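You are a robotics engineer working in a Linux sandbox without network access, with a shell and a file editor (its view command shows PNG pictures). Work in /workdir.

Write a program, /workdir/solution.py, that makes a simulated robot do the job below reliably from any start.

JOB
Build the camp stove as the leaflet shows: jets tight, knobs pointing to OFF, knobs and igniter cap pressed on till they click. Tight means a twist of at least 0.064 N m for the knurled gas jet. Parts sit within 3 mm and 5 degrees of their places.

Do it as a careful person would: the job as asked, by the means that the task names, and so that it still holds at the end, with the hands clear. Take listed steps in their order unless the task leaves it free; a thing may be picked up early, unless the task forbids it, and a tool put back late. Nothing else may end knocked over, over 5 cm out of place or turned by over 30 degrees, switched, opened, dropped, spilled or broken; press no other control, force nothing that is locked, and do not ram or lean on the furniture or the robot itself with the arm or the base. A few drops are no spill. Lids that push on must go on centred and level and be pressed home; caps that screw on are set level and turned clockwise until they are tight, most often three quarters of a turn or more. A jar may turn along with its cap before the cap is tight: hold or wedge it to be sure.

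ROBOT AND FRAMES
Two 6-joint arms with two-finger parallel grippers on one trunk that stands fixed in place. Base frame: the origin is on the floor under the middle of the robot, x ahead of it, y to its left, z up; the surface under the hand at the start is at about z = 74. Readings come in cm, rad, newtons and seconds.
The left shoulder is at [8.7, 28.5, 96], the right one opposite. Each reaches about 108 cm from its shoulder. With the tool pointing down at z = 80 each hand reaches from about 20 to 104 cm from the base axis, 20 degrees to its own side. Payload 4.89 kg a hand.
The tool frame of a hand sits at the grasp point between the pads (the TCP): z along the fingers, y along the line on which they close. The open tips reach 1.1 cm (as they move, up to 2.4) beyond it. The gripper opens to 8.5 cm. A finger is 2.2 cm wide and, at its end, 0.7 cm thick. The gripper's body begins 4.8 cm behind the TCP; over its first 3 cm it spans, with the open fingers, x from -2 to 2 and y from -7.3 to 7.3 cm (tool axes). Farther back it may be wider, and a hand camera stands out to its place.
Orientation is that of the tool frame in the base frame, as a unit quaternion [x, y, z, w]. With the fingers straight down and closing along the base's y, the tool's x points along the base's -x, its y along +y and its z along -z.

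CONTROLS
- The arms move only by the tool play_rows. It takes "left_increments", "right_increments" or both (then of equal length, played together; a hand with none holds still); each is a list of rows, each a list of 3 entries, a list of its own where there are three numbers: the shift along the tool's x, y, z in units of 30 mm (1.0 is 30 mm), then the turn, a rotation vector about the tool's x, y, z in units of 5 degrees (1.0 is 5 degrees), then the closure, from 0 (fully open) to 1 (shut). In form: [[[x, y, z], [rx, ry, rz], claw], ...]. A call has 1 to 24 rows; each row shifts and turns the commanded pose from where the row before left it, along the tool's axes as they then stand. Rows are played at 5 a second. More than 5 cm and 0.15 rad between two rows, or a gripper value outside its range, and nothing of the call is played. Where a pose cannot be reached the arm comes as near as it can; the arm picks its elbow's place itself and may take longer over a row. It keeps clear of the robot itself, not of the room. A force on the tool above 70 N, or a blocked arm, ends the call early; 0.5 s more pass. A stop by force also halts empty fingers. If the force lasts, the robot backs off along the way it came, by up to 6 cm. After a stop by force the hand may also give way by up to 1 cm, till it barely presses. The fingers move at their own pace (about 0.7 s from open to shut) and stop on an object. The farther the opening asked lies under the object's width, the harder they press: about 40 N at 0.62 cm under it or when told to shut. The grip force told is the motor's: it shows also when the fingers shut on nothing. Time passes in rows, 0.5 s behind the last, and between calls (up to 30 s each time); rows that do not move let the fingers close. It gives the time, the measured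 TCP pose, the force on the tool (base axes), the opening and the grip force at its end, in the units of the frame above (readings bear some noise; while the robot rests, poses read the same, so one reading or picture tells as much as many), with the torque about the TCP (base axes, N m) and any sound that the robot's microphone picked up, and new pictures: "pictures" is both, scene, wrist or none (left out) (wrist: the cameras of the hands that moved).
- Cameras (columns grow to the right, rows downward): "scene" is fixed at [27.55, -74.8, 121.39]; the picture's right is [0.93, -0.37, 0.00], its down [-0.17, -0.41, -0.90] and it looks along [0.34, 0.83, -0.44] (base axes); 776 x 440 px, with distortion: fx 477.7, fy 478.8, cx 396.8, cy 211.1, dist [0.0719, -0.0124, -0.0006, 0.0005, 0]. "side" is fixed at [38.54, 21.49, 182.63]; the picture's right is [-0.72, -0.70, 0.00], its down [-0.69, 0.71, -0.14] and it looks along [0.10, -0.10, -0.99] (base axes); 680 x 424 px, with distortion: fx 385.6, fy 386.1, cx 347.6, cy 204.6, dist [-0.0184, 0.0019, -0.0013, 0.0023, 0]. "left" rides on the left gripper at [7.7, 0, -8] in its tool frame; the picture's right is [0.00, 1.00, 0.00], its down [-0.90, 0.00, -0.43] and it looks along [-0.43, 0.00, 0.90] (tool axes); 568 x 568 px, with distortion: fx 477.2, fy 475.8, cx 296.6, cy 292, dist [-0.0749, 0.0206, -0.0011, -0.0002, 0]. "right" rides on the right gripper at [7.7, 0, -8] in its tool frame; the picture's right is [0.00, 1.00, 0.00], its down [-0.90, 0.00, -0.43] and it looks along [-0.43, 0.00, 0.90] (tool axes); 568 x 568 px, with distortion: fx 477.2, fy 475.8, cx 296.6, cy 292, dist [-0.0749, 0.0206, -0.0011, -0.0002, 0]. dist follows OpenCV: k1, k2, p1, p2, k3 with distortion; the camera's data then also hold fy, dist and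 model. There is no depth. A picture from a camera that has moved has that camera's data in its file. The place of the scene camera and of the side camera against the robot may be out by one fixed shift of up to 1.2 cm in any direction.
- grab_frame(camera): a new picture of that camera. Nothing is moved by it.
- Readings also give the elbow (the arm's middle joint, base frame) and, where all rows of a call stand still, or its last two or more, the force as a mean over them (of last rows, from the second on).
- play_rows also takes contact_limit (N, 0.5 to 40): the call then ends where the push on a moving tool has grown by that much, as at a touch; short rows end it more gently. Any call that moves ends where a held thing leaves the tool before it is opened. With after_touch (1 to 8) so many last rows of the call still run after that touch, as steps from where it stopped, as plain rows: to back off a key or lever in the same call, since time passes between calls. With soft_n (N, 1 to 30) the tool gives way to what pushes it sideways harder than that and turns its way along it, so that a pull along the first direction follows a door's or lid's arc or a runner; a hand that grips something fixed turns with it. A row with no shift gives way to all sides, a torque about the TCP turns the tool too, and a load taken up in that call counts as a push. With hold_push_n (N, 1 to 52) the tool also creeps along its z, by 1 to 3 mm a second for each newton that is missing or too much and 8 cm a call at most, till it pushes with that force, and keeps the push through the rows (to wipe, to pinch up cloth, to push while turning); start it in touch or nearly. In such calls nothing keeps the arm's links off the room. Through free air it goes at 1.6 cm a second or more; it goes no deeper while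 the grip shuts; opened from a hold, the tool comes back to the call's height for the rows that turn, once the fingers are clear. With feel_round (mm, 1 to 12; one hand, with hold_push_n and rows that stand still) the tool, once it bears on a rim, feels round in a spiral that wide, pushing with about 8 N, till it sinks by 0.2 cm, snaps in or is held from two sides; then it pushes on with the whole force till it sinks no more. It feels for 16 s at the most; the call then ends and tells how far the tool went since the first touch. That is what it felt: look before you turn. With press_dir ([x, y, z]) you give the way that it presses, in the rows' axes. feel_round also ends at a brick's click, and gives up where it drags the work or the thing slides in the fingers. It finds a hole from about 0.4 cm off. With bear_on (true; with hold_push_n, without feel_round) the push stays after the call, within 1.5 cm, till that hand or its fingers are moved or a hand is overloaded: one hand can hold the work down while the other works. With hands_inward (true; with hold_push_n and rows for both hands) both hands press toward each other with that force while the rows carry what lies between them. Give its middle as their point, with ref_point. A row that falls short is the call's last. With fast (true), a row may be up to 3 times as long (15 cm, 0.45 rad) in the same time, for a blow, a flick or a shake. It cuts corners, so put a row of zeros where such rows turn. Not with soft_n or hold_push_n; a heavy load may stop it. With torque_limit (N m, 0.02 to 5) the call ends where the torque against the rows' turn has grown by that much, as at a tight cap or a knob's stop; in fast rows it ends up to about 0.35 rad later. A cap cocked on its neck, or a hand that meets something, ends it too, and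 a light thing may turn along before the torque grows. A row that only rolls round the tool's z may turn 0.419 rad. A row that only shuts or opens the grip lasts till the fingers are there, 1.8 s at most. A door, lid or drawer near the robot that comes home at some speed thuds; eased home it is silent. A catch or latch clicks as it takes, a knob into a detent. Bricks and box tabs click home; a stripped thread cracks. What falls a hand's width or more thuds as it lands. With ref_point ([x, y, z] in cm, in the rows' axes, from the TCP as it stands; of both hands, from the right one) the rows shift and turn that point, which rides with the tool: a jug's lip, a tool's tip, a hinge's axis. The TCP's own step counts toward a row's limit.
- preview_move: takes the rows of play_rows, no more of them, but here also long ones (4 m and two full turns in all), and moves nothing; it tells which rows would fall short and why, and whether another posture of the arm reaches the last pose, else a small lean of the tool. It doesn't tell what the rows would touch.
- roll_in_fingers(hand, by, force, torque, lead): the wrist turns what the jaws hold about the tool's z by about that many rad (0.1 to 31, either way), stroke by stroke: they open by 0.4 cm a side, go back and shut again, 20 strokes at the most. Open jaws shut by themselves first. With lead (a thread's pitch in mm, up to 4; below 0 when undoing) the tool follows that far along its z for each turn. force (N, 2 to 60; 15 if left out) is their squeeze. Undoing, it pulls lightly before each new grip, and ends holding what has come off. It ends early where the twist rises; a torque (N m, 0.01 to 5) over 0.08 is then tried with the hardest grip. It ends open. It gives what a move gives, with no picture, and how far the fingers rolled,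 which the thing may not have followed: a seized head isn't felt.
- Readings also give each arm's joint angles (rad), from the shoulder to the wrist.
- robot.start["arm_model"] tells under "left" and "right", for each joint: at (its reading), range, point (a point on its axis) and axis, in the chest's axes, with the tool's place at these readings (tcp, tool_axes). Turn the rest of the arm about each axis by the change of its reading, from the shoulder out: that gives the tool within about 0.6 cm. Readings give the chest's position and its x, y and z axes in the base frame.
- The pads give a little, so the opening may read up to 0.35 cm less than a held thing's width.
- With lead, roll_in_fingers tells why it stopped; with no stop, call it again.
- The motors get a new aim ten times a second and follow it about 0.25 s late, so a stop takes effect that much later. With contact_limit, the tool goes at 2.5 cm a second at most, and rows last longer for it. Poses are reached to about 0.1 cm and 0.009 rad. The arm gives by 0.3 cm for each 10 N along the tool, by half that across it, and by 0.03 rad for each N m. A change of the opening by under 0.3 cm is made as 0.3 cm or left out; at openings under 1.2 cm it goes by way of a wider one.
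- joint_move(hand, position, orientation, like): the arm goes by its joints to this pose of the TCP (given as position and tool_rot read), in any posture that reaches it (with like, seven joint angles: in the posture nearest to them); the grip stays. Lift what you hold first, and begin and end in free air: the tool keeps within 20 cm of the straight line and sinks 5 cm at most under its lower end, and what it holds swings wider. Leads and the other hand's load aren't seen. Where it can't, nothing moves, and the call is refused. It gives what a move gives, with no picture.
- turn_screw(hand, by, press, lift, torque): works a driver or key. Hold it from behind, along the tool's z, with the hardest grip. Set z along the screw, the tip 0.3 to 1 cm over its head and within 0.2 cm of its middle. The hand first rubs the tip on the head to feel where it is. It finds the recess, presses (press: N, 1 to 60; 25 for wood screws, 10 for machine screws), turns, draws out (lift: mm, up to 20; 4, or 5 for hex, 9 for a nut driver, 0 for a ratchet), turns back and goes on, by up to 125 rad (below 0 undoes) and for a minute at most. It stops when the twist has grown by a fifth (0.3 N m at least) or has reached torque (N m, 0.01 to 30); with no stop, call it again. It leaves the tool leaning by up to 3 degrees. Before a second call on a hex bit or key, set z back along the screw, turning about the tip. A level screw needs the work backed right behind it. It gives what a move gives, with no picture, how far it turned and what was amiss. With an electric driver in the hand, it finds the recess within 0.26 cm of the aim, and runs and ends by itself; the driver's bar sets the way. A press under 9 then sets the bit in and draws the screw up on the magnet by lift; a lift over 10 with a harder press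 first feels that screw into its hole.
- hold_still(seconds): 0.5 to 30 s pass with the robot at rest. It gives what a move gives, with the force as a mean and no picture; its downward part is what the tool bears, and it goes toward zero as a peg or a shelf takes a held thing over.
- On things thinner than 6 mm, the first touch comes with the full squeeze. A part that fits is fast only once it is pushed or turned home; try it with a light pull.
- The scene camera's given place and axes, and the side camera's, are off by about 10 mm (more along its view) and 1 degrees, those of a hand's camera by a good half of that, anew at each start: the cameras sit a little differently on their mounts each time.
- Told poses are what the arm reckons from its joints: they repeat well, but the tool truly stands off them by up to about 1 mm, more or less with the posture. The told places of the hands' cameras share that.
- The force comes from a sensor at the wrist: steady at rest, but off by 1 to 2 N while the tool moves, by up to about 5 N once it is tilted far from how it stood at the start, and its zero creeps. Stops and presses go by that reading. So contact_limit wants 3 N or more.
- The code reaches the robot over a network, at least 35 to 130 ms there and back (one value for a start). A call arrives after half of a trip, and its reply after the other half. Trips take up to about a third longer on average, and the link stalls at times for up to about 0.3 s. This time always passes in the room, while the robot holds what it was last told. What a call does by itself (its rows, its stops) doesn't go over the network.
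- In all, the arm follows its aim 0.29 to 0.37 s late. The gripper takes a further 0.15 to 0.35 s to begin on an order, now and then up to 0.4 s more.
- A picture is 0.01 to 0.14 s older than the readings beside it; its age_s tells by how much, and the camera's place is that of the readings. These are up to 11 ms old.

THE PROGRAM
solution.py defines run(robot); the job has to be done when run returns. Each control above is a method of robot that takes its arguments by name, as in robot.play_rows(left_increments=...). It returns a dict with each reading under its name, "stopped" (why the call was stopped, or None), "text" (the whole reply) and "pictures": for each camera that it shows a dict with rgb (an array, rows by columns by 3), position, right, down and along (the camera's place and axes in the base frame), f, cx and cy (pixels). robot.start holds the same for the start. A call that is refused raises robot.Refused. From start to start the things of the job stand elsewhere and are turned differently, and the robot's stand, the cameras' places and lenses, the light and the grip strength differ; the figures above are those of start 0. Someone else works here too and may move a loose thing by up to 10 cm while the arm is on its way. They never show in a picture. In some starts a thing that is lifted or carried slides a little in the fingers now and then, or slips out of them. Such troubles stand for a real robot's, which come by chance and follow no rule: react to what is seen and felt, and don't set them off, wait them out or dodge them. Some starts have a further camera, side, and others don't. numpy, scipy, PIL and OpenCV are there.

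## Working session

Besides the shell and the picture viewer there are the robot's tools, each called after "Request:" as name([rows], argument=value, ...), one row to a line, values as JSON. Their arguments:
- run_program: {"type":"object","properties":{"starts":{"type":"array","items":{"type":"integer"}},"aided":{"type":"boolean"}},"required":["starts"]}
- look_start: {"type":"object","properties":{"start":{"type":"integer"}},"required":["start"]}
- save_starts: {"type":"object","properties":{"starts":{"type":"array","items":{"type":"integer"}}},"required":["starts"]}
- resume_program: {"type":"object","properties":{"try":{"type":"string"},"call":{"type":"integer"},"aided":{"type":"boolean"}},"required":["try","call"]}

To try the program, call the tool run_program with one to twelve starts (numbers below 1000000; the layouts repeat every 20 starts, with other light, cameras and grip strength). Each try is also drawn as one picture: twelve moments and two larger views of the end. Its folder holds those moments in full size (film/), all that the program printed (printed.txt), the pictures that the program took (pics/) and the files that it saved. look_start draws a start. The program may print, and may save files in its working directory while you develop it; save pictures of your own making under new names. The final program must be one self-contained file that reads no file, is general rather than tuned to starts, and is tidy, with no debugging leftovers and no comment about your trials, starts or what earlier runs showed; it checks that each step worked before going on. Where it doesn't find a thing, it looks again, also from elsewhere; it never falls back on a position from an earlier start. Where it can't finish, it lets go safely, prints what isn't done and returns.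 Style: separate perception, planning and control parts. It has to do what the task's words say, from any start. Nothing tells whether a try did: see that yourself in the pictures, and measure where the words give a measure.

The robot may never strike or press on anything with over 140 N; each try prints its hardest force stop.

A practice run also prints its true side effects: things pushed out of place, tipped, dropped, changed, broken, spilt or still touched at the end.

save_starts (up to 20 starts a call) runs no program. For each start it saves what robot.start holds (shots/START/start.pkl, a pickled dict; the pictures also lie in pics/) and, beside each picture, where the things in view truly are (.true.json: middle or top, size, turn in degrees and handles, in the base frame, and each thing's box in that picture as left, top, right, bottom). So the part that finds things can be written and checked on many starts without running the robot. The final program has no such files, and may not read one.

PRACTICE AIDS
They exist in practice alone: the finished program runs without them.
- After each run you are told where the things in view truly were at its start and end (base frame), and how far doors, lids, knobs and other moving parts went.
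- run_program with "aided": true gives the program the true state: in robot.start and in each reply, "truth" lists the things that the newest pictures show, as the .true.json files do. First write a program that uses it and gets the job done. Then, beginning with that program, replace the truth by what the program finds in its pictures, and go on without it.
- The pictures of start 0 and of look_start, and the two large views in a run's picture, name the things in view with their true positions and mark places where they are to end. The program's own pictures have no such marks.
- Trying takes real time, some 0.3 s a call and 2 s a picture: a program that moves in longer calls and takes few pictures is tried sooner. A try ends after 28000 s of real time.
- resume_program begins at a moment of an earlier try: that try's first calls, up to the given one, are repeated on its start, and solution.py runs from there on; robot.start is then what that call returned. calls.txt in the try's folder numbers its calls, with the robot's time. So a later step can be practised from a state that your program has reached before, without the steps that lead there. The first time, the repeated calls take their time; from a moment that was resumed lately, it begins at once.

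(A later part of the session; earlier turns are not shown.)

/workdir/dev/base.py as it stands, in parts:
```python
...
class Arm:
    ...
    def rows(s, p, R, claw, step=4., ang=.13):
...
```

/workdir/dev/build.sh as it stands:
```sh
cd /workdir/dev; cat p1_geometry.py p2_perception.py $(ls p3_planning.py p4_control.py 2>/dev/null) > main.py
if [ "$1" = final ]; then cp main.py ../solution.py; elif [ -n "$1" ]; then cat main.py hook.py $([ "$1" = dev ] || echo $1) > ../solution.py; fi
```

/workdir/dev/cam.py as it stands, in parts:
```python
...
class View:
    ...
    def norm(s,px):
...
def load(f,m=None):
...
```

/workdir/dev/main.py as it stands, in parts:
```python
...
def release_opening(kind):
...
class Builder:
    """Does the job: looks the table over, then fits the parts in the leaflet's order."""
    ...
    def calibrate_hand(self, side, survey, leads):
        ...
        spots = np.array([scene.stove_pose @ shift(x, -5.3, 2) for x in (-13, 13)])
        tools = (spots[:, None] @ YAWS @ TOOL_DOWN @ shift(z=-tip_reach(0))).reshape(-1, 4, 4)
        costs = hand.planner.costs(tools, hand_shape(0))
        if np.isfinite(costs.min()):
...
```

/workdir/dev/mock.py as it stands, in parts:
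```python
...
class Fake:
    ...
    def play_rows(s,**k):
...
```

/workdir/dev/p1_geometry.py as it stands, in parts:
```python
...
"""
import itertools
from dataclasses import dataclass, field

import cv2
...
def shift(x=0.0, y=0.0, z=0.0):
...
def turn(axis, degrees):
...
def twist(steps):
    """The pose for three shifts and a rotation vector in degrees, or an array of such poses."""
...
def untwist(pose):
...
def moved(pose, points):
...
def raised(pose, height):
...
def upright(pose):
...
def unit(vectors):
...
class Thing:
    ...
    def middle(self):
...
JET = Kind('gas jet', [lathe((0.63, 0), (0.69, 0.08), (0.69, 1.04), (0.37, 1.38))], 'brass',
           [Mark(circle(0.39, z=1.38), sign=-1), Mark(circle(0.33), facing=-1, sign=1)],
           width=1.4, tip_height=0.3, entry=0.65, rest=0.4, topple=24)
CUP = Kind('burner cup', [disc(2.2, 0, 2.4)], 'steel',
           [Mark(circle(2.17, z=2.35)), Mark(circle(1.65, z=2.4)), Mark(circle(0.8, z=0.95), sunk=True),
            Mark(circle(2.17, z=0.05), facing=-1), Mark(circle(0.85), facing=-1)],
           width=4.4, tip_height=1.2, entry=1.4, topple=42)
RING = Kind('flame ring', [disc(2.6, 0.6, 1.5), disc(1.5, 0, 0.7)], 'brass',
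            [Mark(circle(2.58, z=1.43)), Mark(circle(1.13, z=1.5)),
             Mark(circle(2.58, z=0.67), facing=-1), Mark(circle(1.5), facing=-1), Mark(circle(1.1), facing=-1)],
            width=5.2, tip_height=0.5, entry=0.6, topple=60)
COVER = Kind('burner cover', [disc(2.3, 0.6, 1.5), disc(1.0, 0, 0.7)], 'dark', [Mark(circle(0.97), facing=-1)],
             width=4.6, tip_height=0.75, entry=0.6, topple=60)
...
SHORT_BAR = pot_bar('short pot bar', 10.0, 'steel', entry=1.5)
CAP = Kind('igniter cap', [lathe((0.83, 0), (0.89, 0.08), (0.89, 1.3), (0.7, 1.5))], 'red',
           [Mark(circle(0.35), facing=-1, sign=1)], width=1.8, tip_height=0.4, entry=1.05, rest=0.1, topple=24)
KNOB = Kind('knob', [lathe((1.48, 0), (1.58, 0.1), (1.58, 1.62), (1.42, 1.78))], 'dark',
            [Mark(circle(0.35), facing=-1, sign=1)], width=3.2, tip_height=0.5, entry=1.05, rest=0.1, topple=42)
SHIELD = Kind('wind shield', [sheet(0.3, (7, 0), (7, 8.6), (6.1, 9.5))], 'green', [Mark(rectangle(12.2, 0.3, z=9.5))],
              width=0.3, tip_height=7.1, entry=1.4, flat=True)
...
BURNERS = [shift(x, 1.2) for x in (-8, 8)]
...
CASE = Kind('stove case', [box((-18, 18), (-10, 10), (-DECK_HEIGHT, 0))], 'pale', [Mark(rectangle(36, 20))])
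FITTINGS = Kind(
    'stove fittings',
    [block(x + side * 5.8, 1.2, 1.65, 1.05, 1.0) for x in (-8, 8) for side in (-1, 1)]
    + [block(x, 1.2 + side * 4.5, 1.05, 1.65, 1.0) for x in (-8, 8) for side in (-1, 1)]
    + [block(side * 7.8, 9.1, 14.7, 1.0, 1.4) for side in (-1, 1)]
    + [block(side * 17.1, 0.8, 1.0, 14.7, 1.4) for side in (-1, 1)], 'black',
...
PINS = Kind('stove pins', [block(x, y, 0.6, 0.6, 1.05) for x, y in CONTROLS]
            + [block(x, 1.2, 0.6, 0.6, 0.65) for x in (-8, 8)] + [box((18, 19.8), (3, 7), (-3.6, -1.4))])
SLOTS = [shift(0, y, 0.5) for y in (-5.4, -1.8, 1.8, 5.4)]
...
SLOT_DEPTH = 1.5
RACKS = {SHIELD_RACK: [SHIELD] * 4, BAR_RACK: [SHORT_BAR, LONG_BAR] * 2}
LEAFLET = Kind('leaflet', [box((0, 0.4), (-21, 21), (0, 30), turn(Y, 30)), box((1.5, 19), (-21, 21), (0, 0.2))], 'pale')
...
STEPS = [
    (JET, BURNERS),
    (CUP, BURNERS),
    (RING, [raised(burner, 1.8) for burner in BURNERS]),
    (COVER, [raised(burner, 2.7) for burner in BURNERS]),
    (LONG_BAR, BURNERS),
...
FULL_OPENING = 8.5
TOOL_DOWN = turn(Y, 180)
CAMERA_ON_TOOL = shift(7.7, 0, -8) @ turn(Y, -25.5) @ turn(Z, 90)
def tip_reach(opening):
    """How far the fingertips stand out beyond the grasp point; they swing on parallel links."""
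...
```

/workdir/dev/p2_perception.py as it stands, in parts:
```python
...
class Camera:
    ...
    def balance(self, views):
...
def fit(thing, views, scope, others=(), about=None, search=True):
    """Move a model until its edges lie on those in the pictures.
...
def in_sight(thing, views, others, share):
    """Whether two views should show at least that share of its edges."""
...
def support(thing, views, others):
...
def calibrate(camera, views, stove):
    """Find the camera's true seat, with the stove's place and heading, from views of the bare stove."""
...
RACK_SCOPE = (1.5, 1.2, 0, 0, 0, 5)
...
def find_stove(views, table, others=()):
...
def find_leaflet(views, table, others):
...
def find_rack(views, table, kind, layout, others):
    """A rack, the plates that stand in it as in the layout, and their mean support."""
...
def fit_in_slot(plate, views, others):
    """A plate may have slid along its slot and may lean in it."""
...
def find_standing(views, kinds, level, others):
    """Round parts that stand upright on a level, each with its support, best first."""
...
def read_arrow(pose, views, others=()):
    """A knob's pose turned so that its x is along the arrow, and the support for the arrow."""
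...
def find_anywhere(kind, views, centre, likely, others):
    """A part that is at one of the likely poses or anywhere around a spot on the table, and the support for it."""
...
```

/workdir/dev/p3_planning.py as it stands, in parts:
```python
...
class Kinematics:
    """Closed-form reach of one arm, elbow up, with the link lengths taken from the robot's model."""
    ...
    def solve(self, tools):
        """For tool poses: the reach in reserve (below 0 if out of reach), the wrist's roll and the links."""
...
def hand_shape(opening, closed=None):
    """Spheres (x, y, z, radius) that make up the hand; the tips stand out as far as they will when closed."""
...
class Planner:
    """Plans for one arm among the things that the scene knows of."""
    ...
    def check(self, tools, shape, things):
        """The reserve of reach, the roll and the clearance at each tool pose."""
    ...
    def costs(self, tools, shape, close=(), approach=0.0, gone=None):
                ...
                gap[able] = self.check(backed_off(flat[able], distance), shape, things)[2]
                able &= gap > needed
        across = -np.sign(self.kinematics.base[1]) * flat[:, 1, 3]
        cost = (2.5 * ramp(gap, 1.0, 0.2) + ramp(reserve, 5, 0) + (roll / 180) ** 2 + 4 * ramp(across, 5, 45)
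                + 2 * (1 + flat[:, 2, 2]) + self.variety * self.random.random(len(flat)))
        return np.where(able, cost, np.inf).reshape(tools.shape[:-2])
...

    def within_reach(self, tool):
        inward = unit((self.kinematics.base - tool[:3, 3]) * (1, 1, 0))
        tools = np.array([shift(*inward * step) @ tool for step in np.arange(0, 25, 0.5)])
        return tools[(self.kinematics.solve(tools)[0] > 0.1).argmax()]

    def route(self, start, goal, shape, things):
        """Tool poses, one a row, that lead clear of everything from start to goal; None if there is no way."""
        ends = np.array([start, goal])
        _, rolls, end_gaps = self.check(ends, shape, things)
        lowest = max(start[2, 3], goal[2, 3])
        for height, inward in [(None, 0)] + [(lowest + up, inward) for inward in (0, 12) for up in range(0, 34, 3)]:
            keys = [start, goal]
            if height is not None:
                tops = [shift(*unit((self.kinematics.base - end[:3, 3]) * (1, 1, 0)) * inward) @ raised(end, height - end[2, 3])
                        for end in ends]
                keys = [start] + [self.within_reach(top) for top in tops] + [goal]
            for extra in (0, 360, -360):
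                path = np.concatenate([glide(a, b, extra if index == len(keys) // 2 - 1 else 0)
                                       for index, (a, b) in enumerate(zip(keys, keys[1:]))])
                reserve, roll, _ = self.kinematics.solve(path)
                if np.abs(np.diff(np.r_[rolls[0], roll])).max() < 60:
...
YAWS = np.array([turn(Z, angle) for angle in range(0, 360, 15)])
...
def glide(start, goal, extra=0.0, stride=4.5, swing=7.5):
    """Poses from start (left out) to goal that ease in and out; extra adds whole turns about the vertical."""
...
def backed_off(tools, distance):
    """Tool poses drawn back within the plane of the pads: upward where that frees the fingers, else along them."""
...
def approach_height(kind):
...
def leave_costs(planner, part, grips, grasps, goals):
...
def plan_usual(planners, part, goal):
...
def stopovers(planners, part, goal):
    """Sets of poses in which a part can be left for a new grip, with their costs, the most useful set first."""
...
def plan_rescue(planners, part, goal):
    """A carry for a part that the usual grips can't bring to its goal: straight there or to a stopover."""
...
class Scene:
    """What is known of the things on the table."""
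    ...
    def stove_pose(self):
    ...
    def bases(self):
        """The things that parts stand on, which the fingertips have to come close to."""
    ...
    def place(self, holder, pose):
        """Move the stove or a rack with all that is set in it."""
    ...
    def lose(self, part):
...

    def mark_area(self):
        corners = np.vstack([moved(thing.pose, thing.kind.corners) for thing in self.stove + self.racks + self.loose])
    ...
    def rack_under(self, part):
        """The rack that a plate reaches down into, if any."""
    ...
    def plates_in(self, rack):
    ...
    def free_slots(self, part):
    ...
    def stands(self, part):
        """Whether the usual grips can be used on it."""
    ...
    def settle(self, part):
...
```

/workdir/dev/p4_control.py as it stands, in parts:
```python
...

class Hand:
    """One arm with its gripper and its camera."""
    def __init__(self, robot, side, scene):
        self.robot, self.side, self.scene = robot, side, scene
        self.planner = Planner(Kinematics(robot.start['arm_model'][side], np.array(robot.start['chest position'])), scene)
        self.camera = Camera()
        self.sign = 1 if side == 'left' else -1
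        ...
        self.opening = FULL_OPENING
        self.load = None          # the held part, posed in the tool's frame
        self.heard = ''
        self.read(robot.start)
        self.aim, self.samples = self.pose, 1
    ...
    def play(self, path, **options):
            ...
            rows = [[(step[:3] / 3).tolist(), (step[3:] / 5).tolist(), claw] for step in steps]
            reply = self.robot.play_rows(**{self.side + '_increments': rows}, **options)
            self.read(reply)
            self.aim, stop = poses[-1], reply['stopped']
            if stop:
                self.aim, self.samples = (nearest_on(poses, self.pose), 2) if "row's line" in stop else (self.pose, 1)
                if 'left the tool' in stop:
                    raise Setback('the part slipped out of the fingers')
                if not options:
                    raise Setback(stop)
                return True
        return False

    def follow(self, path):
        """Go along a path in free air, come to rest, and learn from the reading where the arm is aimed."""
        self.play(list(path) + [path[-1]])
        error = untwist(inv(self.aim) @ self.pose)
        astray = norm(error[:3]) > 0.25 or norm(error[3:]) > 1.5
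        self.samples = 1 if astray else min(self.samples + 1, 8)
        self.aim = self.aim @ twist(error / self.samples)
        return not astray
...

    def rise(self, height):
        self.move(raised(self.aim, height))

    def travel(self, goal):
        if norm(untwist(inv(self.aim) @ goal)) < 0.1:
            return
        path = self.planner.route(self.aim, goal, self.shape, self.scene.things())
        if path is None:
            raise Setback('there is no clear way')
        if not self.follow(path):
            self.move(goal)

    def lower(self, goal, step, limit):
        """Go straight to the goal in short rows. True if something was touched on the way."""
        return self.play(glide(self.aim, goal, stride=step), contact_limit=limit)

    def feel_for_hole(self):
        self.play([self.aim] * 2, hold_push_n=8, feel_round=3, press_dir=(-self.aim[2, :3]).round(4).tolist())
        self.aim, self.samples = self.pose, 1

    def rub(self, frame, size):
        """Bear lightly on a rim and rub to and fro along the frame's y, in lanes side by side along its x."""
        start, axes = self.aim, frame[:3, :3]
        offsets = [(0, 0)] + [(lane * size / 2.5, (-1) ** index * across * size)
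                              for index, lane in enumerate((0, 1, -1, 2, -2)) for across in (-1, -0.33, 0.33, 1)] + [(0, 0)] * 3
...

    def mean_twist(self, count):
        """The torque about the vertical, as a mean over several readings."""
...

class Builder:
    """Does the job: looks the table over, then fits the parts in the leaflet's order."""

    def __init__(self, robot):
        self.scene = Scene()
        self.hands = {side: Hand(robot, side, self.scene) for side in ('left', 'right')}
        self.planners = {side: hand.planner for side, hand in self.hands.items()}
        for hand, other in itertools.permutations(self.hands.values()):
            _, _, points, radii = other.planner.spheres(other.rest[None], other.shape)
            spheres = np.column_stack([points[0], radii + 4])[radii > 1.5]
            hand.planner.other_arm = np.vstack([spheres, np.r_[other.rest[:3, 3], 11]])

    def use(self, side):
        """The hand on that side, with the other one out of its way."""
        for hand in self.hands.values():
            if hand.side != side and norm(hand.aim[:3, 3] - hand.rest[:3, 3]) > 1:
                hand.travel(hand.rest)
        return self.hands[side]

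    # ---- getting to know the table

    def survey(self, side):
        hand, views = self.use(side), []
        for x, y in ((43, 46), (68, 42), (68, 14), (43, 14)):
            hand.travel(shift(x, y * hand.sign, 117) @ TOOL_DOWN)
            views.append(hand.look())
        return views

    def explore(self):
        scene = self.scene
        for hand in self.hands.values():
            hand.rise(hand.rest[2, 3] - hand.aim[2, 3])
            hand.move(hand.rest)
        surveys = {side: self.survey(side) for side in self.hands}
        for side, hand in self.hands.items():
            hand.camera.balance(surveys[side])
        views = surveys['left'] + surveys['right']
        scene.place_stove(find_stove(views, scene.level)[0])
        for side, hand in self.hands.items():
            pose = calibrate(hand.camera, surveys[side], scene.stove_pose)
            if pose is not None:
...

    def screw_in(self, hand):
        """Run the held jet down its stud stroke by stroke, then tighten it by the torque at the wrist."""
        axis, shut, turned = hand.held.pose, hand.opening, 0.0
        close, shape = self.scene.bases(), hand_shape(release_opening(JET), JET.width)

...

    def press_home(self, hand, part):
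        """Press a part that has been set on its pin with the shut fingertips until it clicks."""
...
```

```bash
cd /workdir/dev; python - <<'EOF'
s=open('p3_planning.py').read()
s=s.replace("""                able &= gap > needed
""","""                able &= gap > needed
        if able.any() and approach:
            gap[able] = np.minimum(gap[able], self.check(raised(flat[able], 1.0), shape, close)[2] + 0.3)
""")
open('p3_planning.py','w').write(s)

s=open('p4_control.py').read()
head=s[:s.index("class Builder:")]
head=head.replace("""        self.planner = Planner(Kinematics(robot.start['arm_model'][side], np.array(robot.start['chest position'])), scene)
""","""        kinematics = Kinematics(robot.start['arm_model'][side], np.array(robot.start['chest position']))
        self.planner = Planner(side, kinematics, scene)
""").replace("""        self.load = None          # the held part, posed in the tool's frame
""","""        self.load = None          # the held part, posed in the tool's frame
        self.grips = None         # the sort of grip that holds it
""")
head=head.replace('''class Hand:''','''class Impasse(Exception):
    """The job can't be finished."""


class Hand:''',1)
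a=head.index("            reply = self.robot.play_rows"); b=head.index("    def follow")
head=head[:a]+'''            try:
                reply = self.robot.play_rows(**{self.side + '_increments': rows}, **options)
            except self.robot.Refused as refusal:
                raise Setback('a move was refused: %s' % refusal) from None
            self.read(reply)
            self.aim, stop = poses[-1], reply['stopped'] or ''
            if stop:
                self.aim, self.samples = (nearest_on(poses, self.pose), 2) if "row's line" in stop else (self.pose, 1)
            if self.load and ('left the tool' in stop or self.width < 0.5 * self.grips.width):
                self.scene.lose(self.held)
                self.load = None
                raise Setback('the part slipped out of the fingers')
            if stop and not options:
                raise Setback(stop)
            if stop:
                return True
        return False

'''+head[b:]
a=head.index("    def rise"); b=head.index("    def feel_for_hole")
head=head[:a]+'''    def rise(self, height):
        self.move(self.planner.within_reach(raised(self.aim, height)))

    def back_off(self, distance):
        self.move(self.planner.within_reach(backed_off(self.aim, distance)))

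    def travel(self, goal):
        if norm(untwist(inv(self.aim) @ goal)) < 0.1:
            return
        path = self.planner.route(self.aim, goal, self.shape)
        if path is None:
            raise Setback('there is no clear way')
        if not self.follow(path):
            self.move(goal)

    def feel(self, goal, step, limit):
        """Go straight to the goal in short rows. True if something was touched on the way."""
        return self.play(glide(self.aim, goal, stride=step), contact_limit=limit)

'''+head[b:]
head=head.replace('''    def rub(self''','''    def walled_in(self, across):
        """Whether the load meets a wall close by on both sides."""
        start, pushes = self.aim, []
        for side in (1, -1):
            self.play([shift(*0.2 * side * across + 0.1 * Z) @ start] * 3)
            pushes.append(self.force @ across)
        self.play([start] * 2)
        return pushes[1] - pushes[0] > 5

    def rub(self''')
head=head.replace('''    def rub(self, frame, size):
        """Bear lightly on a rim and rub to and fro along the frame's y, in lanes side by side along its x."""
        start, axes = self.aim, frame[:3, :3]
''','''    def rub(self, across, size):
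        """Bear lightly on the rim of a slot and rub to and fro across it, in lanes side by side."""
        start, axes = self.aim, np.column_stack([np.cross(across, Z), across, Z])
''')
head=head.replace('''    def mean_twist''','''    def close_on(self, part, carry):
        """Shut the fingers on a part; the pads line it up with themselves."""
        width = carry.grips.width
        self.grip(max(width - 0.8, 0))
        if not max(0.7 * width - 0.05, width - 0.4) < self.width < width + 0.2:
            raise Setback('the fingers did not close on the %s' % part.kind.name)
        offset = untwist(inv(self.pose) @ carry.source @ carry.grasp) * (1, 0, 1, 0, 1, 0)
        self.load, self.grips = Thing(part.kind, twist(offset) @ inv(carry.grasp)), carry.grips
        self.scene.loose.remove(part)

    def release(self):
        """Open the fingers; returns the part as it was left."""
        part, self.load = self.held, None
        self.grip(self.grips.release)
        return part

    def mean_twist''')
body='''class Builder:
    """Does the job: looks the table over, then fits the parts in the leaflet's order."""
    ATTEMPTS = 14

    def __init__(self, robot):
        self.scene = Scene()
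        self.hands = {side: Hand(robot, side, self.scene) for side in ('left', 'right')}
        self.planners = [hand.planner for hand in self.hands.values()]
        self.active = self.hands['left']
        for hand, other in itertools.permutations(self.hands.values()):
            _, _, points, radii = other.planner.spheres(other.rest[None], other.shape)
            spheres = np.column_stack([points[0], radii + 4])[radii > 1.5]
            hand.planner.other_arm = np.vstack([spheres, np.r_[other.rest[:3, 3], 11]])
            hand.planner.via = hand.rest

    def use(self, side):
        """The hand on that side, with the other one out of its way."""
        if self.active.side != side:
            self.active.travel(self.active.rest)
            self.active = self.hands[side]
        return self.active

    # ---- getting to know the table

    def survey(self, side, inward=0):
        hand, views = self.use(side), []
        for x, y in ((43, 46), (68, 42), (68, 14), (43, 14)):
            hand.travel(shift(x + inward * np.sign(55 - x), (y - inward) * hand.sign, 117) @ turn(Z, 5 * inward * hand.sign) @ TOOL_DOWN)
            views.append(hand.look())
        return views

    def find_furnishings(self, surveys):
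        """Enter the stove, the leaflet and the racks into the scene. True if they were all seen clearly."""
        scene, views = self.scene, surveys['left'] + surveys['right']
        scene.fixtures, scene.loose = [], []
        pose, merit = find_stove(views, scene.level)
        for side, hand in self.hands.items():
            better = calibrate(hand.camera, surveys[side], pose)
            pose = pose if better is None else better
        scene.stove = [Thing(kind, pose) for kind in (CASE, FITTINGS, PINS)]
        merits = [support(scene.stove[1], views, [])]
        scene.fixtures.append(Thing(LEAFLET, find_leaflet(views, scene.level, scene.screens())[0]))
        for kind, plates in RACKS.items():
            layout = [Thing(plate, slot) for plate, slot in zip(plates, SLOTS)]
            rack, plates, merit = find_rack(views, scene.level, kind, layout, scene.screens())
            scene.fixtures.append(rack)
            scene.loose += plates
            merits.append(merit)
        return min(merits) > 0.3

    def explore(self):
        scene, surveys = self.scene, {side: [] for side in self.hands}
        for hand in self.hands.values():
            hand.rise(hand.rest[2, 3] - hand.aim[2, 3])
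            hand.move(hand.rest)
        for inward in (0, 6, 12):
            for side, hand in self.hands.items():
                surveys[side] += self.survey(side, inward)
                hand.camera.balance(surveys[side])
            if self.find_furnishings(surveys):
                break
        else:
            raise Impasse('the stove and its racks are not to be seen')
        self.calibrate_hand('right', surveys['right'], leads=True)
        self.calibrate_hand('left', surveys['left'], leads=False)
        views = surveys['left'] + surveys['right']
        for rack in scene.racks:
            scene.place(rack, fit(rack, views, RACK_SCOPE, scene.screens())[0])
        found = find_standing(views, [kind for kind, _ in STEPS if not kind.flat], scene.level, scene.screens())
        for kind, seats in STEPS:
            if not kind.flat:
                parts = [part for part, merit in found if part.kind is kind and merit > 0.35][:len(seats)]
                scene.loose += parts
                scene.lost += [Thing(kind, scene.stove_pose) for _ in seats[len(parts):]]
        scene.mark_area()
        self.find_lost()

    def calibrate_hand(self, side, survey, leads):
        """Touch the deck to learn its height, then look at it from all round to learn the camera's seat."""
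        hand, scene = self.use(side), self.scene
        spots = np.array([scene.stove_pose @ shift(x, y, 2) for x in (-13, 13) for y in (-5.3, 5.8)])
        tools = np.concatenate([(spots[:, None] @ YAWS @ TOOL_DOWN @ shift(z=-tip_reach(0))).reshape(-1, 4, 4)])
        costs = hand.planner.costs(tools, hand_shape(0)) + hand.planner.costs(raised(tools, -1.6), hand_shape(0), scene.bases())
        if np.isfinite(costs.min()):
            hand.grip(0)
            hand.travel(tools[costs.argmin()])
            if hand.feel(raised(hand.aim, -3.5), 0.2, 4):
                hand.rebase(Z * (scene.stove_pose[2, 3] + tip_reach(0) - hand.pose[2, 3]))
            hand.rise(4)
            hand.grip(FULL_OPENING)
        views = []
        for yaw, distance in ((-100, 19), (-100, 33), (0, 33), (0, 19), (100, 19), (100, 33)):
            near = turn(Z, yaw) @ TOOL_DOWN
            direction = (near @ CAMERA_ON_TOOL)[:3, 2]
            with suppress(Setback):
                views.append(hand.look_at(scene.stove_pose[:3, 3], unit(direction - 0.6 * Z), distance, 5, near, 3))
        pose = calibrate(hand.camera, views + survey, scene.stove_pose)
        if pose is None:
            raise Setback('the stove is not where it seemed to be')
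        if leads:
            scene.place(scene.stove[0], pose)
        else:
            hand.rebase(scene.stove_pose[:3, 3] - pose[:3, 3])

    # ---- looking again

    def look_around(self, spot, distance=36, size=13, slant=0.5):
        """Views of a spot from above and from four sides."""
        hand, views = self.use('left' if spot[1] > 0 else 'right'), []
        hand.grip(FULL_OPENING)
        for side in (0 * X, X, Y, -X, -Y):
            with suppress(Setback):
                views.append(hand.look_at(spot, unit(slant * side - Z), distance, size, hand.aim, 0.5))
        if len(views) < 2:
            raise Setback('there is no place to look from')
        return views

    def review(self, views):
        """Bring the scene up to date; loose parts that are no longer where they were count as lost."""
        scene, fittings = self.scene, self.scene.stove[1]
        if in_sight(fittings, views, scene.screens(), 0.3):
            pose, merit = fit(fittings, views, (1, 1, 0, 0, 0, 2), scene.screens())
            if merit < 0.3:
                pose, merit = find_stove(views, scene.level)
            if merit > 0.3:
                scene.place(fittings, pose)
        for rack in scene.racks:
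            layout = [Thing(plate.kind, inv(rack.pose) @ upright(plate.pose)) for plate in scene.plates_in(rack) if scene.stands(plate)]
            if in_sight(rack, views, scene.screens(), 0.3):
                pose, merit = fit(rack, views, RACK_SCOPE, scene.screens())
                if merit < 0.25 and layout:
                    others = [thing for thing in scene.screens() if thing not in [rack] + scene.plates_in(rack)]
                    found, _, merit = find_rack(views, scene.level, rack.kind, layout, others)
                    pose = found.pose
                if merit > 0.3:
                    scene.place(rack, pose)
        for part in [part for part in scene.loose if in_sight(part, views, scene.screens(), 0.5)]:
            if part.kind.flat and scene.stands(part):
                pose, merit = fit_in_slot(part, views, scene.screens())
            else:
                pose, merit = fit(part, views, (0.3, 0.3, 0, 0, 0, 0), scene.screens())
            part.pose = pose
            if merit < 0.3:
                scene.lose(part)

    def search(self, lost, views, centre):
        """Look for a lost part in these views, and make sure of it from close by. True if it was found."""
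        scene, kind = self.scene, lost.kind
        likely = [lost.pose] + [scene.stove_pose @ seat for seat in dict(STEPS)[kind]] + (scene.free_slots(lost) if kind.flat else [])
        part, merit = find_anywhere(kind, views, np.r_[centre[:2], scene.level], likely, scene.screens())
        if merit < 0.25:
            return False
        scene.loose.append(part)
        try:
            views = self.look_around(part.middle, 15 + 1.3 * kind.radius, kind.radius + 0.5, 0.7)
        finally:
            scene.loose.remove(part)
        part, merit = find_anywhere(kind, views, np.r_[part.middle[:2], scene.level], [part.pose], scene.screens())
        if merit > 0.33:
            scene.settle(part)
            scene.loose.append(part)
            scene.lost.remove(lost)
        return merit > 0.33

    def find_lost(self, spot=None):
        """Look over the spot where something went wrong, then farther afield until no part is missing."""
        scene = self.scene
        grid = [scene.stove_pose[:3, 3] + (x, y, 0) for x in (-20, 8) for y in (-42, -14, 14, 42)]
        for tries in range(14):
            if spot is None and not scene.lost:
                return
            if spot is None:
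                grid.sort(key=lambda place: norm(place - scene.lost[0].middle))
                spot = scene.lost[0].middle if tries < 2 or not grid else grid.pop(0)
            views = self.look_around(np.r_[spot[:2], scene.level + 3])
            self.review(views)
            for lost in list(scene.lost):
                self.search(lost, views, spot)
            spot = None
        if scene.lost:
            raise Impasse('the %s is nowhere to be seen' % scene.lost[0].kind.name)

    # ---- taking a part and putting it by

    def choose(self, kind, seats):
        """The part and the carry for the first of these seats: fallen ones first, else leaving good ones for the others."""
        scene = self.scene
        parts, goals = [part for part in scene.loose if part.kind is kind], [scene.stove_pose @ seat for seat in seats]
        for part in parts:
            if seated(part, goals[0]):
                part.pose = goals[0]
                return part, plan_usual(self.planners, part, goals[0])
        for part in parts:
            if not scene.stands(part):
                return part, plan_rescue(self.planners, part, goals[0])
        carries = [[plan_usual(self.planners, part, goal) for goal in goals] for part in parts]
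        order = min(itertools.permutations(range(len(parts))),
                    key=lambda order: sum(min(carries[i][j].cost, 99) * (0.9 ** j) for j, i in enumerate(order[:len(goals)])))
        part, carry = parts[order[0]], carries[order[0]][0]
        return part, carry if carry.side else plan_rescue(self.planners, part, goals[0])

    def locate(self, hand, part, near):
        """Measure from close by where a standing part is."""
        kind, scene, screens = part.kind, self.scene, self.scene.screens()
        top = part.pose[:3, 3] + kind.high[2] * Z
        if kind.flat:
            views = [hand.look_at(top, unit(side * 0.3 * part.pose[:3, 1] - Z), 22, 8, near) for side in (1, -1)]
            rack = scene.rack_under(part)
            pose, merit = fit(rack, views, RACK_SCOPE, screens)
            if merit > 0.25:
                scene.place(rack, pose)
            pose, merit = fit_in_slot(part, views, screens)
        else:
            views = [hand.look_at(top, -Z, 16, kind.high[0] + 1, near, 0.3)]
            pose, merit = fit(part, views, (1.5, 1.5, 0, 0, 0, 0), screens)
        if kind is KNOB and merit > 0.3:
            pose, merit = read_arrow(pose, views, [thing for thing in screens if thing is not part])
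        if merit < 0.27:
            scene.lose(part)
            raise Setback('the %s is not where it was' % kind.name)
        part.pose = pose

    def reach_round(self, hand, part, carry):
        """Bring the open fingers to either side of a part, with a last look that it is still there."""
        kind, tool, screens = part.kind, carry.source @ carry.grasp, self.scene.screens()
        hand.grip(carry.grips.opening)
        hand.travel(backed_off(tool, approach_height(kind)))
        if carry.grips.usual and part in self.scene.loose and not seated(part, carry.goal):
            if fit(part, [hand.look()], (0.3, 0.3, 0, 5 * kind.flat, 0, 0), screens)[1] < 0.2:
                self.scene.lose(part)
                raise Setback('the %s is not where it was' % kind.name)
        if hand.feel(tool, 0.5, 6) and norm(hand.pose[:3, 3] - tool[:3, 3]) > 0.25:
            raise Setback('something is under the fingers')

    def lift(self, hand):
        """Lift the held part with care; it may be caught on something."""
        if hand.feel(hand.planner.within_reach(raised(hand.aim, approach_height(hand.load.kind))), 0.5, 7):
            raise Setback('the %s is caught' % hand.load.kind.name)

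    def put_by(self, hand, goal):
        """Leave the held part in a slot or on the table."""
        scene, kind = self.scene, hand.load.kind
        rack = scene.rack_under(Thing(kind, goal))
        if rack:
            self.set_on(hand, rack, inv(rack.pose) @ goal, SLOT_DEPTH)
        else:
            hand.travel(raised(goal, approach_height(kind)) @ inv(hand.load.pose))
            hand.feel(raised(goal, 0.8) @ inv(hand.load.pose), 0.5, 4)
            hand.feel(raised(goal, -0.6) @ inv(hand.load.pose), 0.15, 3)
        part = hand.release()
        scene.settle(part)
        (scene.loose if scene.stands(part) else scene.lost).append(part)
        hand.wait(3)
        hand.back_off(approach_height(kind))

    def park(self, hand, goal):
        """Get rid of the held part: at a stopover if one can be reached, else on whatever is beneath it."""
        with suppress(Setback):
            self.lift(hand)
            for goals, extra in stopovers(self.planners, hand.held, goal):
                costs = leave_costs(hand.planner, hand.held, hand.grips, inv(hand.load.pose)[None], goals)[:, 0] + extra
                if np.isfinite(costs.min()):
                    return self.put_by(hand, goals[costs.argmin()])
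        if hand.load:
            hand.feel(raised(hand.aim, self.scene.level - hand.aim[2, 3]), 0.3, 4)
            self.scene.lose(hand.release())

    # ---- fitting it

    def set_on(self, hand, holder, seat, entry):
        """Lower the held part into its seat on the stove or a rack, feeling for the way in if it catches."""
        kind, scene = hand.load.kind, self.scene

        def tool_at(height):
            return raised(holder.pose @ seat, height) @ inv(hand.load.pose)

        hand.travel(tool_at(approach_height(kind)))
        pose, merit = fit(holder, [hand.look()], (0.3, 0.3, 0, 0, 0, 0.3), scene.screens() + [hand.held], upright(holder.pose @ seat))
        if merit > 0.25:
            scene.place(holder, pose)
        hand.move(tool_at(entry + 0.8))
        free_force, across = hand.force, (holder.pose @ seat)[:3, 1]
        for attempt in range(6 if kind.flat else 3):
            hand.feel(tool_at(-0.4), *((0.08, 3) if kind.flat else (0.15, 4)))
            height = hand.held.pose[2, 3] - (holder.pose @ seat)[2, 3]
            if height < kind.rest + (0.12 if kind is JET else 0.2):
                break
            if not kind.flat:
                if attempt < 2:
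                    hand.feel_for_hole()
            elif attempt and height < entry - 0.15 and hand.walled_in(across):
                break
            elif attempt == 5:
                raise Setback('the %s does not go into its slot' % kind.name)
            else:
                hand.rub(across, 0.2 + 0.05 * attempt)
                hand.ease(free_force)
        if kind.flat:
            hand.wait(2)
            hand.ease(free_force)

'''
a=s.index("    def screw_in"); b=s.index("    def press_home")
screw=s[a:b].replace("hand_shape(release_opening(JET), JET.width)","hand_shape(hand.grips.release, JET.width)").replace("release_opening(JET)","hand.grips.release")
body+=screw+'''    def press_home(self, hand, part, low):
        """Press a part that has been set on its pin with the shut fingertips until it clicks."""
        hand.grip(0)
        hand.move(raised(low, part.kind.high[2] + 0.6))
        rest, hand.heard = hand.force[2], ''
        hand.feel(raised(hand.aim, -2.2), 0.2, 4)
        tip = moved(hand.pose, hand_shape(0)[:, :3])[:, 2].min() - part.pose[2, 3]
        if abs(tip - part.kind.high[2] - part.kind.rest) < 0.45:
            for _ in range(9):
                if 'snap' in hand.heard or 'click' in hand.heard or hand.force[2] - rest > 52:
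                    return hand.rise(approach_height(part.kind))
                hand.play([raised(hand.aim, -0.15), raised(hand.aim, -0.3)])
        self.scene.lose(part)
        raise Setback('the %s does not go onto its pin' % part.kind.name)

    def inspect(self, hand, part):
        """Look down on the part that was just left; returns how far it is from its seat, as a twist."""
        views, others = [hand.look()], [thing for thing in self.scene.screens() if thing is not part]
        pose, merit = fit(part, views, (0.3, 0.1, 0, 8, 0, 0) if part.kind.flat else (0.6, 0.6, 0, 0, 0, 0), others)
        if part.kind is KNOB:
            pose = read_arrow(pose, views, others)[0]
        error = untwist(inv(part.pose) @ pose)
        if merit < 0.2 or norm(error[:3]) > 0.3 or abs(error[5]) > 3:
            self.scene.lose(part)
            raise Setback('the %s is not on its seat' % part.kind.name)
        return error

    def straighten(self, hand, part):
        """Close the fingers round a plate without gripping it, so that it settles upright on its foot."""
        low, opening = hand.aim, hand.opening
        for _ in range(8):
            hand.move(low)
            hand.grip(part.kind.width + 0.2)
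            hand.wait(2)
            hand.grip(opening)
            hand.back_off(approach_height(part.kind))
            tilt = self.inspect(hand, part)[3]
            if abs(tilt) < 1.8:
                return
            low = shift(*0.025 * np.sign(tilt) * part.pose[:3, 1]) @ low

    def revisit(self, part):
        """The hand that is put round a fitted part."""
        carry = plan_usual(self.planners, part, part.pose)
        if not carry.side:
            raise Setback('the %s is out of reach' % part.kind.name)
        hand = self.use(carry.side)
        self.reach_round(hand, part, carry)
        return hand

    def install(self, kind, seats):
        """One go at the next part. True if it is fitted, False if it has only been put where it is better to take."""
        scene = self.scene
        part, carry = self.choose(kind, seats)
        in_place = seated(part, scene.stove_pose @ seats[0])
        if carry.side and carry.grips.usual and not in_place:
            hand = self.use(carry.side)
            hand.grip(carry.grips.opening)
            self.locate(hand, part, carry.source @ carry.grasp)
            carry = plan_usual([hand.planner], part, scene.stove_pose @ seats[0])
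            carry = carry if carry.side else plan_rescue(self.planners, part, scene.stove_pose @ seats[0])
        if not carry.side:
            scene.lose(part)
            raise Setback('the %s is out of reach' % kind.name)
        hand, seat = self.use(carry.side), inv(scene.stove_pose) @ carry.goal
        self.reach_round(hand, part, carry)
        if in_place and kind is not JET:
            scene.loose.remove(part)
        else:
            hand.close_on(part, carry)
            if not in_place:
                hand.rise(approach_height(kind)) if carry.grips.usual else self.lift(hand)
                if not seated(Thing(kind, carry.goal), scene.stove_pose @ seats[0]):
                    self.put_by(hand, carry.goal)
                    return False
                self.set_on(hand, scene.stove[1], seat, kind.entry)
            if kind is JET:
                self.screw_in(hand)
            hand.release()
        part.pose, low = scene.stove_pose @ seat, hand.aim
        scene.fitted.append(part)
        if kind.flat and carry.grips.usual:
            self.straighten(hand, part)
            return True
        hand.back_off(approach_height(kind))
        if kind.flat:
            self.straighten(self.revisit(part), part)
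        elif kind is not JET:
            hand.grip(carry.grips.opening)
            self.inspect(hand, part)
        if kind in (CAP, KNOB):
            self.press_home(hand, part, low)
        return True

    # ---- the job

    def recover(self, goal):
        """After a setback: empty the hand, lift it clear and see how things stand."""
        hand = self.active
        spot = hand.pose[:3, 3]
        if hand.load:
            self.park(hand, goal)
        elif hand.width > hand.opening + 0.15:
            hand.grip(min(hand.width + 1.0, FULL_OPENING))
        if hand.aim[2, 3] < self.scene.level + 22:
            with suppress(Setback):
                hand.back_off(3)
                hand.rise(max(self.scene.level + 24 - hand.aim[2, 3], 0))
        self.find_lost(self.scene.lost[0].middle if self.scene.lost else spot)

    def fit_one(self, kind, seats):
        """Keep at the first of these seats until a part is fitted there."""
        scene, trouble = self.scene, None
        for attempt in range(self.ATTEMPTS):
            for planner in self.planners:
                planner.variety = min(0.5 * attempt, 3)
            try:
                if trouble:
                    self.recover(scene.stove_pose @ seats[0])
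                self.find_lost()
                for part in scene.fitted:
                    if part.kind is kind and seated(part, scene.stove_pose @ seats[0]) and kind is not JET:
                        scene.fitted.remove(part)
                        scene.loose.append(part)
                trouble = None
                if self.install(kind, seats) or any(part.kind is kind and seated(part, scene.stove_pose @ seats[0]) for part in scene.fitted):
                    return
            except Setback as setback:
                trouble = setback
        raise Impasse('the %s could not be fitted (%s)' % (kind.name, trouble))

    def misfits(self):
        """The parts in sight on the stove that are not as they should be, each with its error or None if it isn't seen."""
        scene, found = self.scene, []
        for burner in BURNERS:
            spot = (scene.stove_pose @ burner @ shift(burner[0, 3] / 4, 0, 3))[:3, 3]
            views = self.look_around(spot, 32, 12, 0.55)
            self.review(views)
            for part in scene.fitted:
                if part.kind not in (JET, CUP, RING) and (inv(scene.stove_pose) @ part.pose)[0, 3] * burner[0, 3] > -1 \\
                        and part not in dict(found) and in_sight(part, views, scene.screens(), 0.3):
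                    scope = (0.3, 0.15, 0.9, 8, 3, 1) if part.kind.flat else (0.5, 0.5, 0.5, 0, 0, 0)
                    pose, merit = fit(part, views, scope, scene.screens())
                    error = untwist(inv(part.pose) @ pose)
                    if merit < 0.22 or norm(error[:3]) > 0.45 or np.abs(error[3:]).max() > 2.3:
                        found.append((part, error if merit > 0.22 else None))
        return found

    def check_stove(self):
        """See that all that is fitted has stayed so, and put right what hasn't."""
        scene = self.scene
        for round_ in range(6):
            with suppress(Setback):
                misfits = self.misfits()
                if not misfits:
                    return
                for part, error in misfits:
                    if part.kind.flat and error is not None and (round_ < 2 or norm(error[:3]) < 0.45):
                        self.straighten(self.revisit(part), part)
                    elif part.kind not in (CAP, KNOB):
                        scene.lose(part)
            for kind, seats in STEPS:
                for seat in seats if any(part.kind is kind for part in scene.lost + scene.loose) and kind in self.begun else ():
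                    if not self.holds(kind, seat):
                        self.fit_one(kind, [seat])
        raise Impasse('not all parts stay straight in their places')
'''
open('/tmp/p4_draft.py','w').write(head+body)
EOF
```

```text
(no output)
```

```bash
cd /workdir/dev; python - <<'EOF'
s=open('/tmp/p4_draft.py').read()
s=s.replace("""    ATTEMPTS = 14

""","""    ATTEMPTS = 12   # for each part

""")
s=s.replace("""        self.active = self.hands['left']
""","""        self.active = self.hands['left']
        self.goal = None      # where the part in work is to go
        self.trouble = None   # the last setback, until it has been made good
""").replace("            hand.planner.via = hand.rest\n","")
s=s.replace("""        tools = np.concatenate([(spots[:, None] @ YAWS @ TOOL_DOWN @ shift(z=-tip_reach(0))).reshape(-1, 4, 4)])
""","""        tools = (spots[:, None] @ YAWS @ TOOL_DOWN @ shift(z=-tip_reach(0))).reshape(-1, 4, 4)
""")
s=s.replace("        scene.fixtures, scene.loose = [], []\n","        scene.fixtures, scene.loose, scene.lost = [], [], []\n")
s=s.replace("        scene.mark_area()\n        self.find_lost()\n","        scene.mark_area()\n")
a=s.index("    def find_lost"); b=s.index("    def locate")
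s=s[:a]+'''    def find_lost(self, spots=()):
        """Look over these spots and where the lost parts were last, then farther afield until none is missing."""
        scene, spots = self.scene, list(spots)
        grid = [scene.stove_pose[:3, 3] + (x, y, 0) for x in (-20, 8) for y in (-42, -14, 14, 42)]
        for distance in (36, 29):
            visited = []
            while spots or scene.lost:
                last = [part.middle for part in scene.lost]
                options = spots + last + sorted(grid, key=lambda spot: norm(spot - (last + spots)[0]))
                options, spots = [spot for spot in options if all(norm((spot - done)[:2]) > 8 for done in visited)], []
                if not options:
                    break
                visited.append(np.r_[options[0][:2], scene.level + 3])
                views = self.look_around(visited[-1], distance)
                self.review(views)
                for lost in list(scene.lost):
                    self.search(lost, views, visited[-1])
        if scene.lost:
            raise Impasse('the %s is nowhere to be seen' % scene.lost[0].kind.name)

    # ---- taking a part and putting it by

    def choose(self, kind, goals):
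        """The next part with its goal and carry: fallen ones first, else so that good carries are left for the others."""
        scene = self.scene
        parts = [part for part in scene.loose if part.kind is kind]
        for part, goal in itertools.product(parts, goals):
            if seated(part, goal):
                part.pose = goal
                return part, goal, plan_usual(self.planners, part, goal)
        for part in parts:
            if not scene.stands(part):
                return part, goals[0], plan_rescue(self.planners, part, goals[0])
        carries = [[plan_usual(self.planners, part, goal) for goal in goals] for part in parts]
        order = min(itertools.permutations(range(len(parts))),
                    key=lambda order: sum(min(carries[i][j].cost, 99) * (0.9 ** j) for j, i in enumerate(order[:len(goals)])))
        part, carry = parts[order[0]], carries[order[0]][0]
        return part, goals[0], carry if carry.side else plan_rescue(self.planners, part, goals[0])

'''+s[b:]
s=s.replace("if carry.grips.usual and part in self.scene.loose and not seated(part, carry.goal):","if carry.grips.usual and not seated(part, carry.goal):")
s=s.replace("def park(self, hand, goal):","def park(self, hand):").replace("stopovers(self.planners, hand.held, goal)","stopovers(self.planners, hand.held, self.goal)")
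s=s.replace("""                    return hand.rise(approach_height(part.kind))
""","""                    return
""")
s=s[:s.index("    def revisit")]+'''    def bring(self, part, carry):
        """Take a part and leave it where the carry says. True if that is its seat."""
        scene, kind, hand = self.scene, part.kind, self.use(carry.side)
        in_place = seated(part, self.goal)
        self.reach_round(hand, part, carry)
        if in_place and kind is not JET:
            return True
        hand.close_on(part, carry)
        seat = inv(scene.stove_pose) @ carry.goal
        if not in_place:
            if carry.grips.usual:
                hand.rise(approach_height(kind))
            else:
                self.lift(hand)
            if not seated(Thing(kind, carry.goal), self.goal):
                self.put_by(hand, carry.goal)
                return False
            self.set_on(hand, scene.stove[1], seat, kind.entry)
        if kind is JET:
            self.screw_in(hand)
        part.pose = scene.stove_pose @ seat
        scene.loose.append(part)
        hand.release()
        return True

    def install(self, kind, seats):
        """One go at the next part: it is fitted, or at least put where it is better to take."""
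        scene = self.scene
        part, self.goal, carry = self.choose(kind, [scene.stove_pose @ seat for seat in seats])
        if carry.side and carry.grips.usual and not seated(part, self.goal):
            hand = self.use(carry.side)
            hand.grip(carry.grips.opening)
            self.locate(hand, part, carry.source @ carry.grasp)
            carry = plan_usual([hand.planner], part, self.goal)
            carry = carry if carry.side else plan_rescue(self.planners, part, self.goal)
        if not carry.side:
            scene.lose(part)
            raise Setback('the %s is out of reach' % kind.name)
        if not self.bring(part, carry):
            return
        hand = self.active
        low = hand.aim
        if kind.flat and carry.grips.usual:
            self.straighten(hand, part)
        elif kind.flat:
            return hand.back_off(approach_height(kind))
        elif kind is not JET:
            hand.back_off(approach_height(kind))
            hand.grip(carry.grips.opening)
            self.inspect(hand, part)
        if kind in (CAP, KNOB):
            self.press_home(hand, part, low)
        scene.loose.remove(part)
        scene.fitted.append(part)
        hand.move(backed_off(low, approach_height(kind)))

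    # ---- the job

    def clear_away(self):
        """Empty the hand at work and lift it clear."""
        hand = self.active
        if hand.load:
            self.park(hand)
        elif hand.width > hand.opening + 0.15:
            hand.grip(min(hand.width + 1.0, FULL_OPENING))
        if hand.aim[2, 3] < self.scene.level + 22:
            with suppress(Setback):
                hand.back_off(3)
                hand.rise(max(self.scene.level + 24 - hand.aim[2, 3], 0))

    def attempt(self, count, action, *arguments):
        """Make good the last setback, then do an action; the more attempts it takes, the more the plans vary."""
        for planner in self.planners:
            planner.variety = min(0.5 * count, 3)
        try:
            spot = self.active.pose[:3, 3]
            if self.trouble or self.scene.lost:
                self.clear_away()
                self.find_lost([] if self.scene.lost else [spot])
            self.trouble = None
            return action(*arguments)
        except Setback as setback:
            self.trouble = setback

    def fill(self, kind, seats):
        """Keep at a step of the leaflet until all its seats are filled."""
        count, before = 0, None
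        while empty := self.scene.empty(kind, seats):
            count, before = count + 1 if len(empty) == before else 0, len(empty)
            if count == self.ATTEMPTS:
                raise Impasse('a %s could not be fitted: %s' % (kind.name, self.trouble or 'there is no good grip'))
            self.attempt(count, self.install, kind, empty)

    def misfits(self):
        """The covers and plates that are not as they should be, each with its error, or None if it isn't seen."""
        scene, found = self.scene, {}
        for burner in BURNERS:
            views = self.look_around((scene.stove_pose @ burner @ shift(burner[0, 3] / 4, 0, 3))[:3, 3], 32, 12, 0.55)
            self.review(views)
            for part in scene.fitted:
                if (part.kind.flat or part.kind is COVER) and (inv(scene.stove_pose) @ part.pose)[0, 3] * burner[0, 3] > 0 \\
                        and in_sight(part, views, scene.screens(), 0.3):
                    scope = (0.3, 0.15, 0.9, 8, 3, 1) if part.kind.flat else (0.5, 0.5, 0.5, 0, 0, 0)
                    pose, merit = fit(part, views, scope, scene.screens())
                    error = untwist(inv(part.pose) @ pose)
                    if merit < 0.22 or norm(error[:3]) > 0.4 or np.abs(error[3:]).max() > 2.3:
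                        found[part] = error if merit > 0.22 else None
        return found

    def check_stove(self, steps):
        """See that what is fitted has stayed so. Plates that haven't are first straightened, then fitted anew."""
        scene = self.scene
        for count in range(7):
            misfits = self.attempt(count, self.misfits)
            if misfits == {}:
                return
            for part, error in (misfits or {}).items():
                if part.kind.flat and error is not None and (count < 2 or norm(error[:3]) < 0.4):
                    scene.fitted.remove(part)
                    scene.loose.append(part)
                else:
                    scene.lose(part)
            for kind, seats in steps:
                self.fill(kind, seats)
        raise Impasse('not all parts stay straight in their places')

    def build(self):
        for last in (False, False, True):
            try:
                self.explore()
                break
            except Setback as setback:
                if last:
                    raise Impasse('the table could not be looked over: %s' % setback) from None
        for done, (kind, seats) in enumerate(STEPS, 1):
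            self.fill(kind, seats)
            if kind in (SHORT_BAR, SHIELD):
                self.check_stove(STEPS[:done])

    def withdraw(self):
        with suppress(Setback):
            self.clear_away()
            self.active.travel(self.active.rest)


def run(robot):
    builder = Builder(robot)
    try:
        builder.build()
    except Impasse as impasse:
        missing = ['%d x %s' % (len(empty), kind.name) for kind, seats in STEPS if (empty := builder.scene.empty(kind, seats))]
        print('The stove is not finished: %s. Not fitted: %s.' % (impasse, ', '.join(missing) or 'nothing'))
    builder.withdraw()
'''
open('p4_control.py','w').write(s)

s=open('p3_planning.py').read()
s=s.replace("""    def within_reach(self, tool):
        inward = unit((self.kinematics.base - tool[:3, 3]) * (1, 1, 0))
        tools = np.array([shift(*inward * step) @ tool for step in np.arange(0, 25, 0.5)])
        return tools[(self.kinematics.solve(tools)[0] > 0.1).argmax()]

    def route(self, start, goal, shape, things):
        \"\"\"Tool poses, one a row, that lead clear of everything from start to goal; None if there is no way.\"\"\"
        ends = np.array([start, goal])
""","""    def within_reach(self, tool):
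        inward = unit((self.kinematics.base - tool[:3, 3]) * (1, 1, 0))
        steps = np.arange(0, 25, 0.5)
        tools = np.array([shift(*inward * step) @ tool for step in steps])
        return tools[(self.kinematics.solve(tools)[0] > np.where(steps, 0.1, -0.1)).argmax()]

    def route(self, start, goal, shape):
        \"\"\"Tool poses, one a row, that lead clear of everything from start to goal; None if there is no way.\"\"\"
        path = self.arch(start, goal, shape)
        for yaw in (0, 90, -90) if path is None else ():
            via = shift(56, np.sign(self.kinematics.base[1]) * 30, 110) @ turn(Z, yaw) @ TOOL_DOWN
            legs = [self.arch(start, via, shape), self.arch(via, goal, shape)]
            if all(leg is not None for leg in legs):
                return np.concatenate(legs)
        return path

    def arch(self, start, goal, shape):
        \"\"\"The lowest clear path that goes straight, or up, across and down.\"\"\"
        ends, things = np.array([start, goal]), self.scene.things()
""")
s=s.replace("""    def mark_area(self):""","""    def empty(self, kind, seats):
        return [seat for seat in seats
                if not any(part.kind is kind and seated(part, self.stove_pose @ seat) for part in self.fitted)]

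    def mark_area(self):""")
open('p3_planning.py','w').write(s)
s=open('p1_geometry.py').read()
s=s.replace("import itertools\n","import itertools\nfrom contextlib import suppress\n")
open('p1_geometry.py','w').write(s)
EOF
python --version; sh build.sh; python -c "import main"; python -m pyflakes main.py 2>&1 | head
```

```text
Python 3.13.15
python3.13: No module named pyflakes
```

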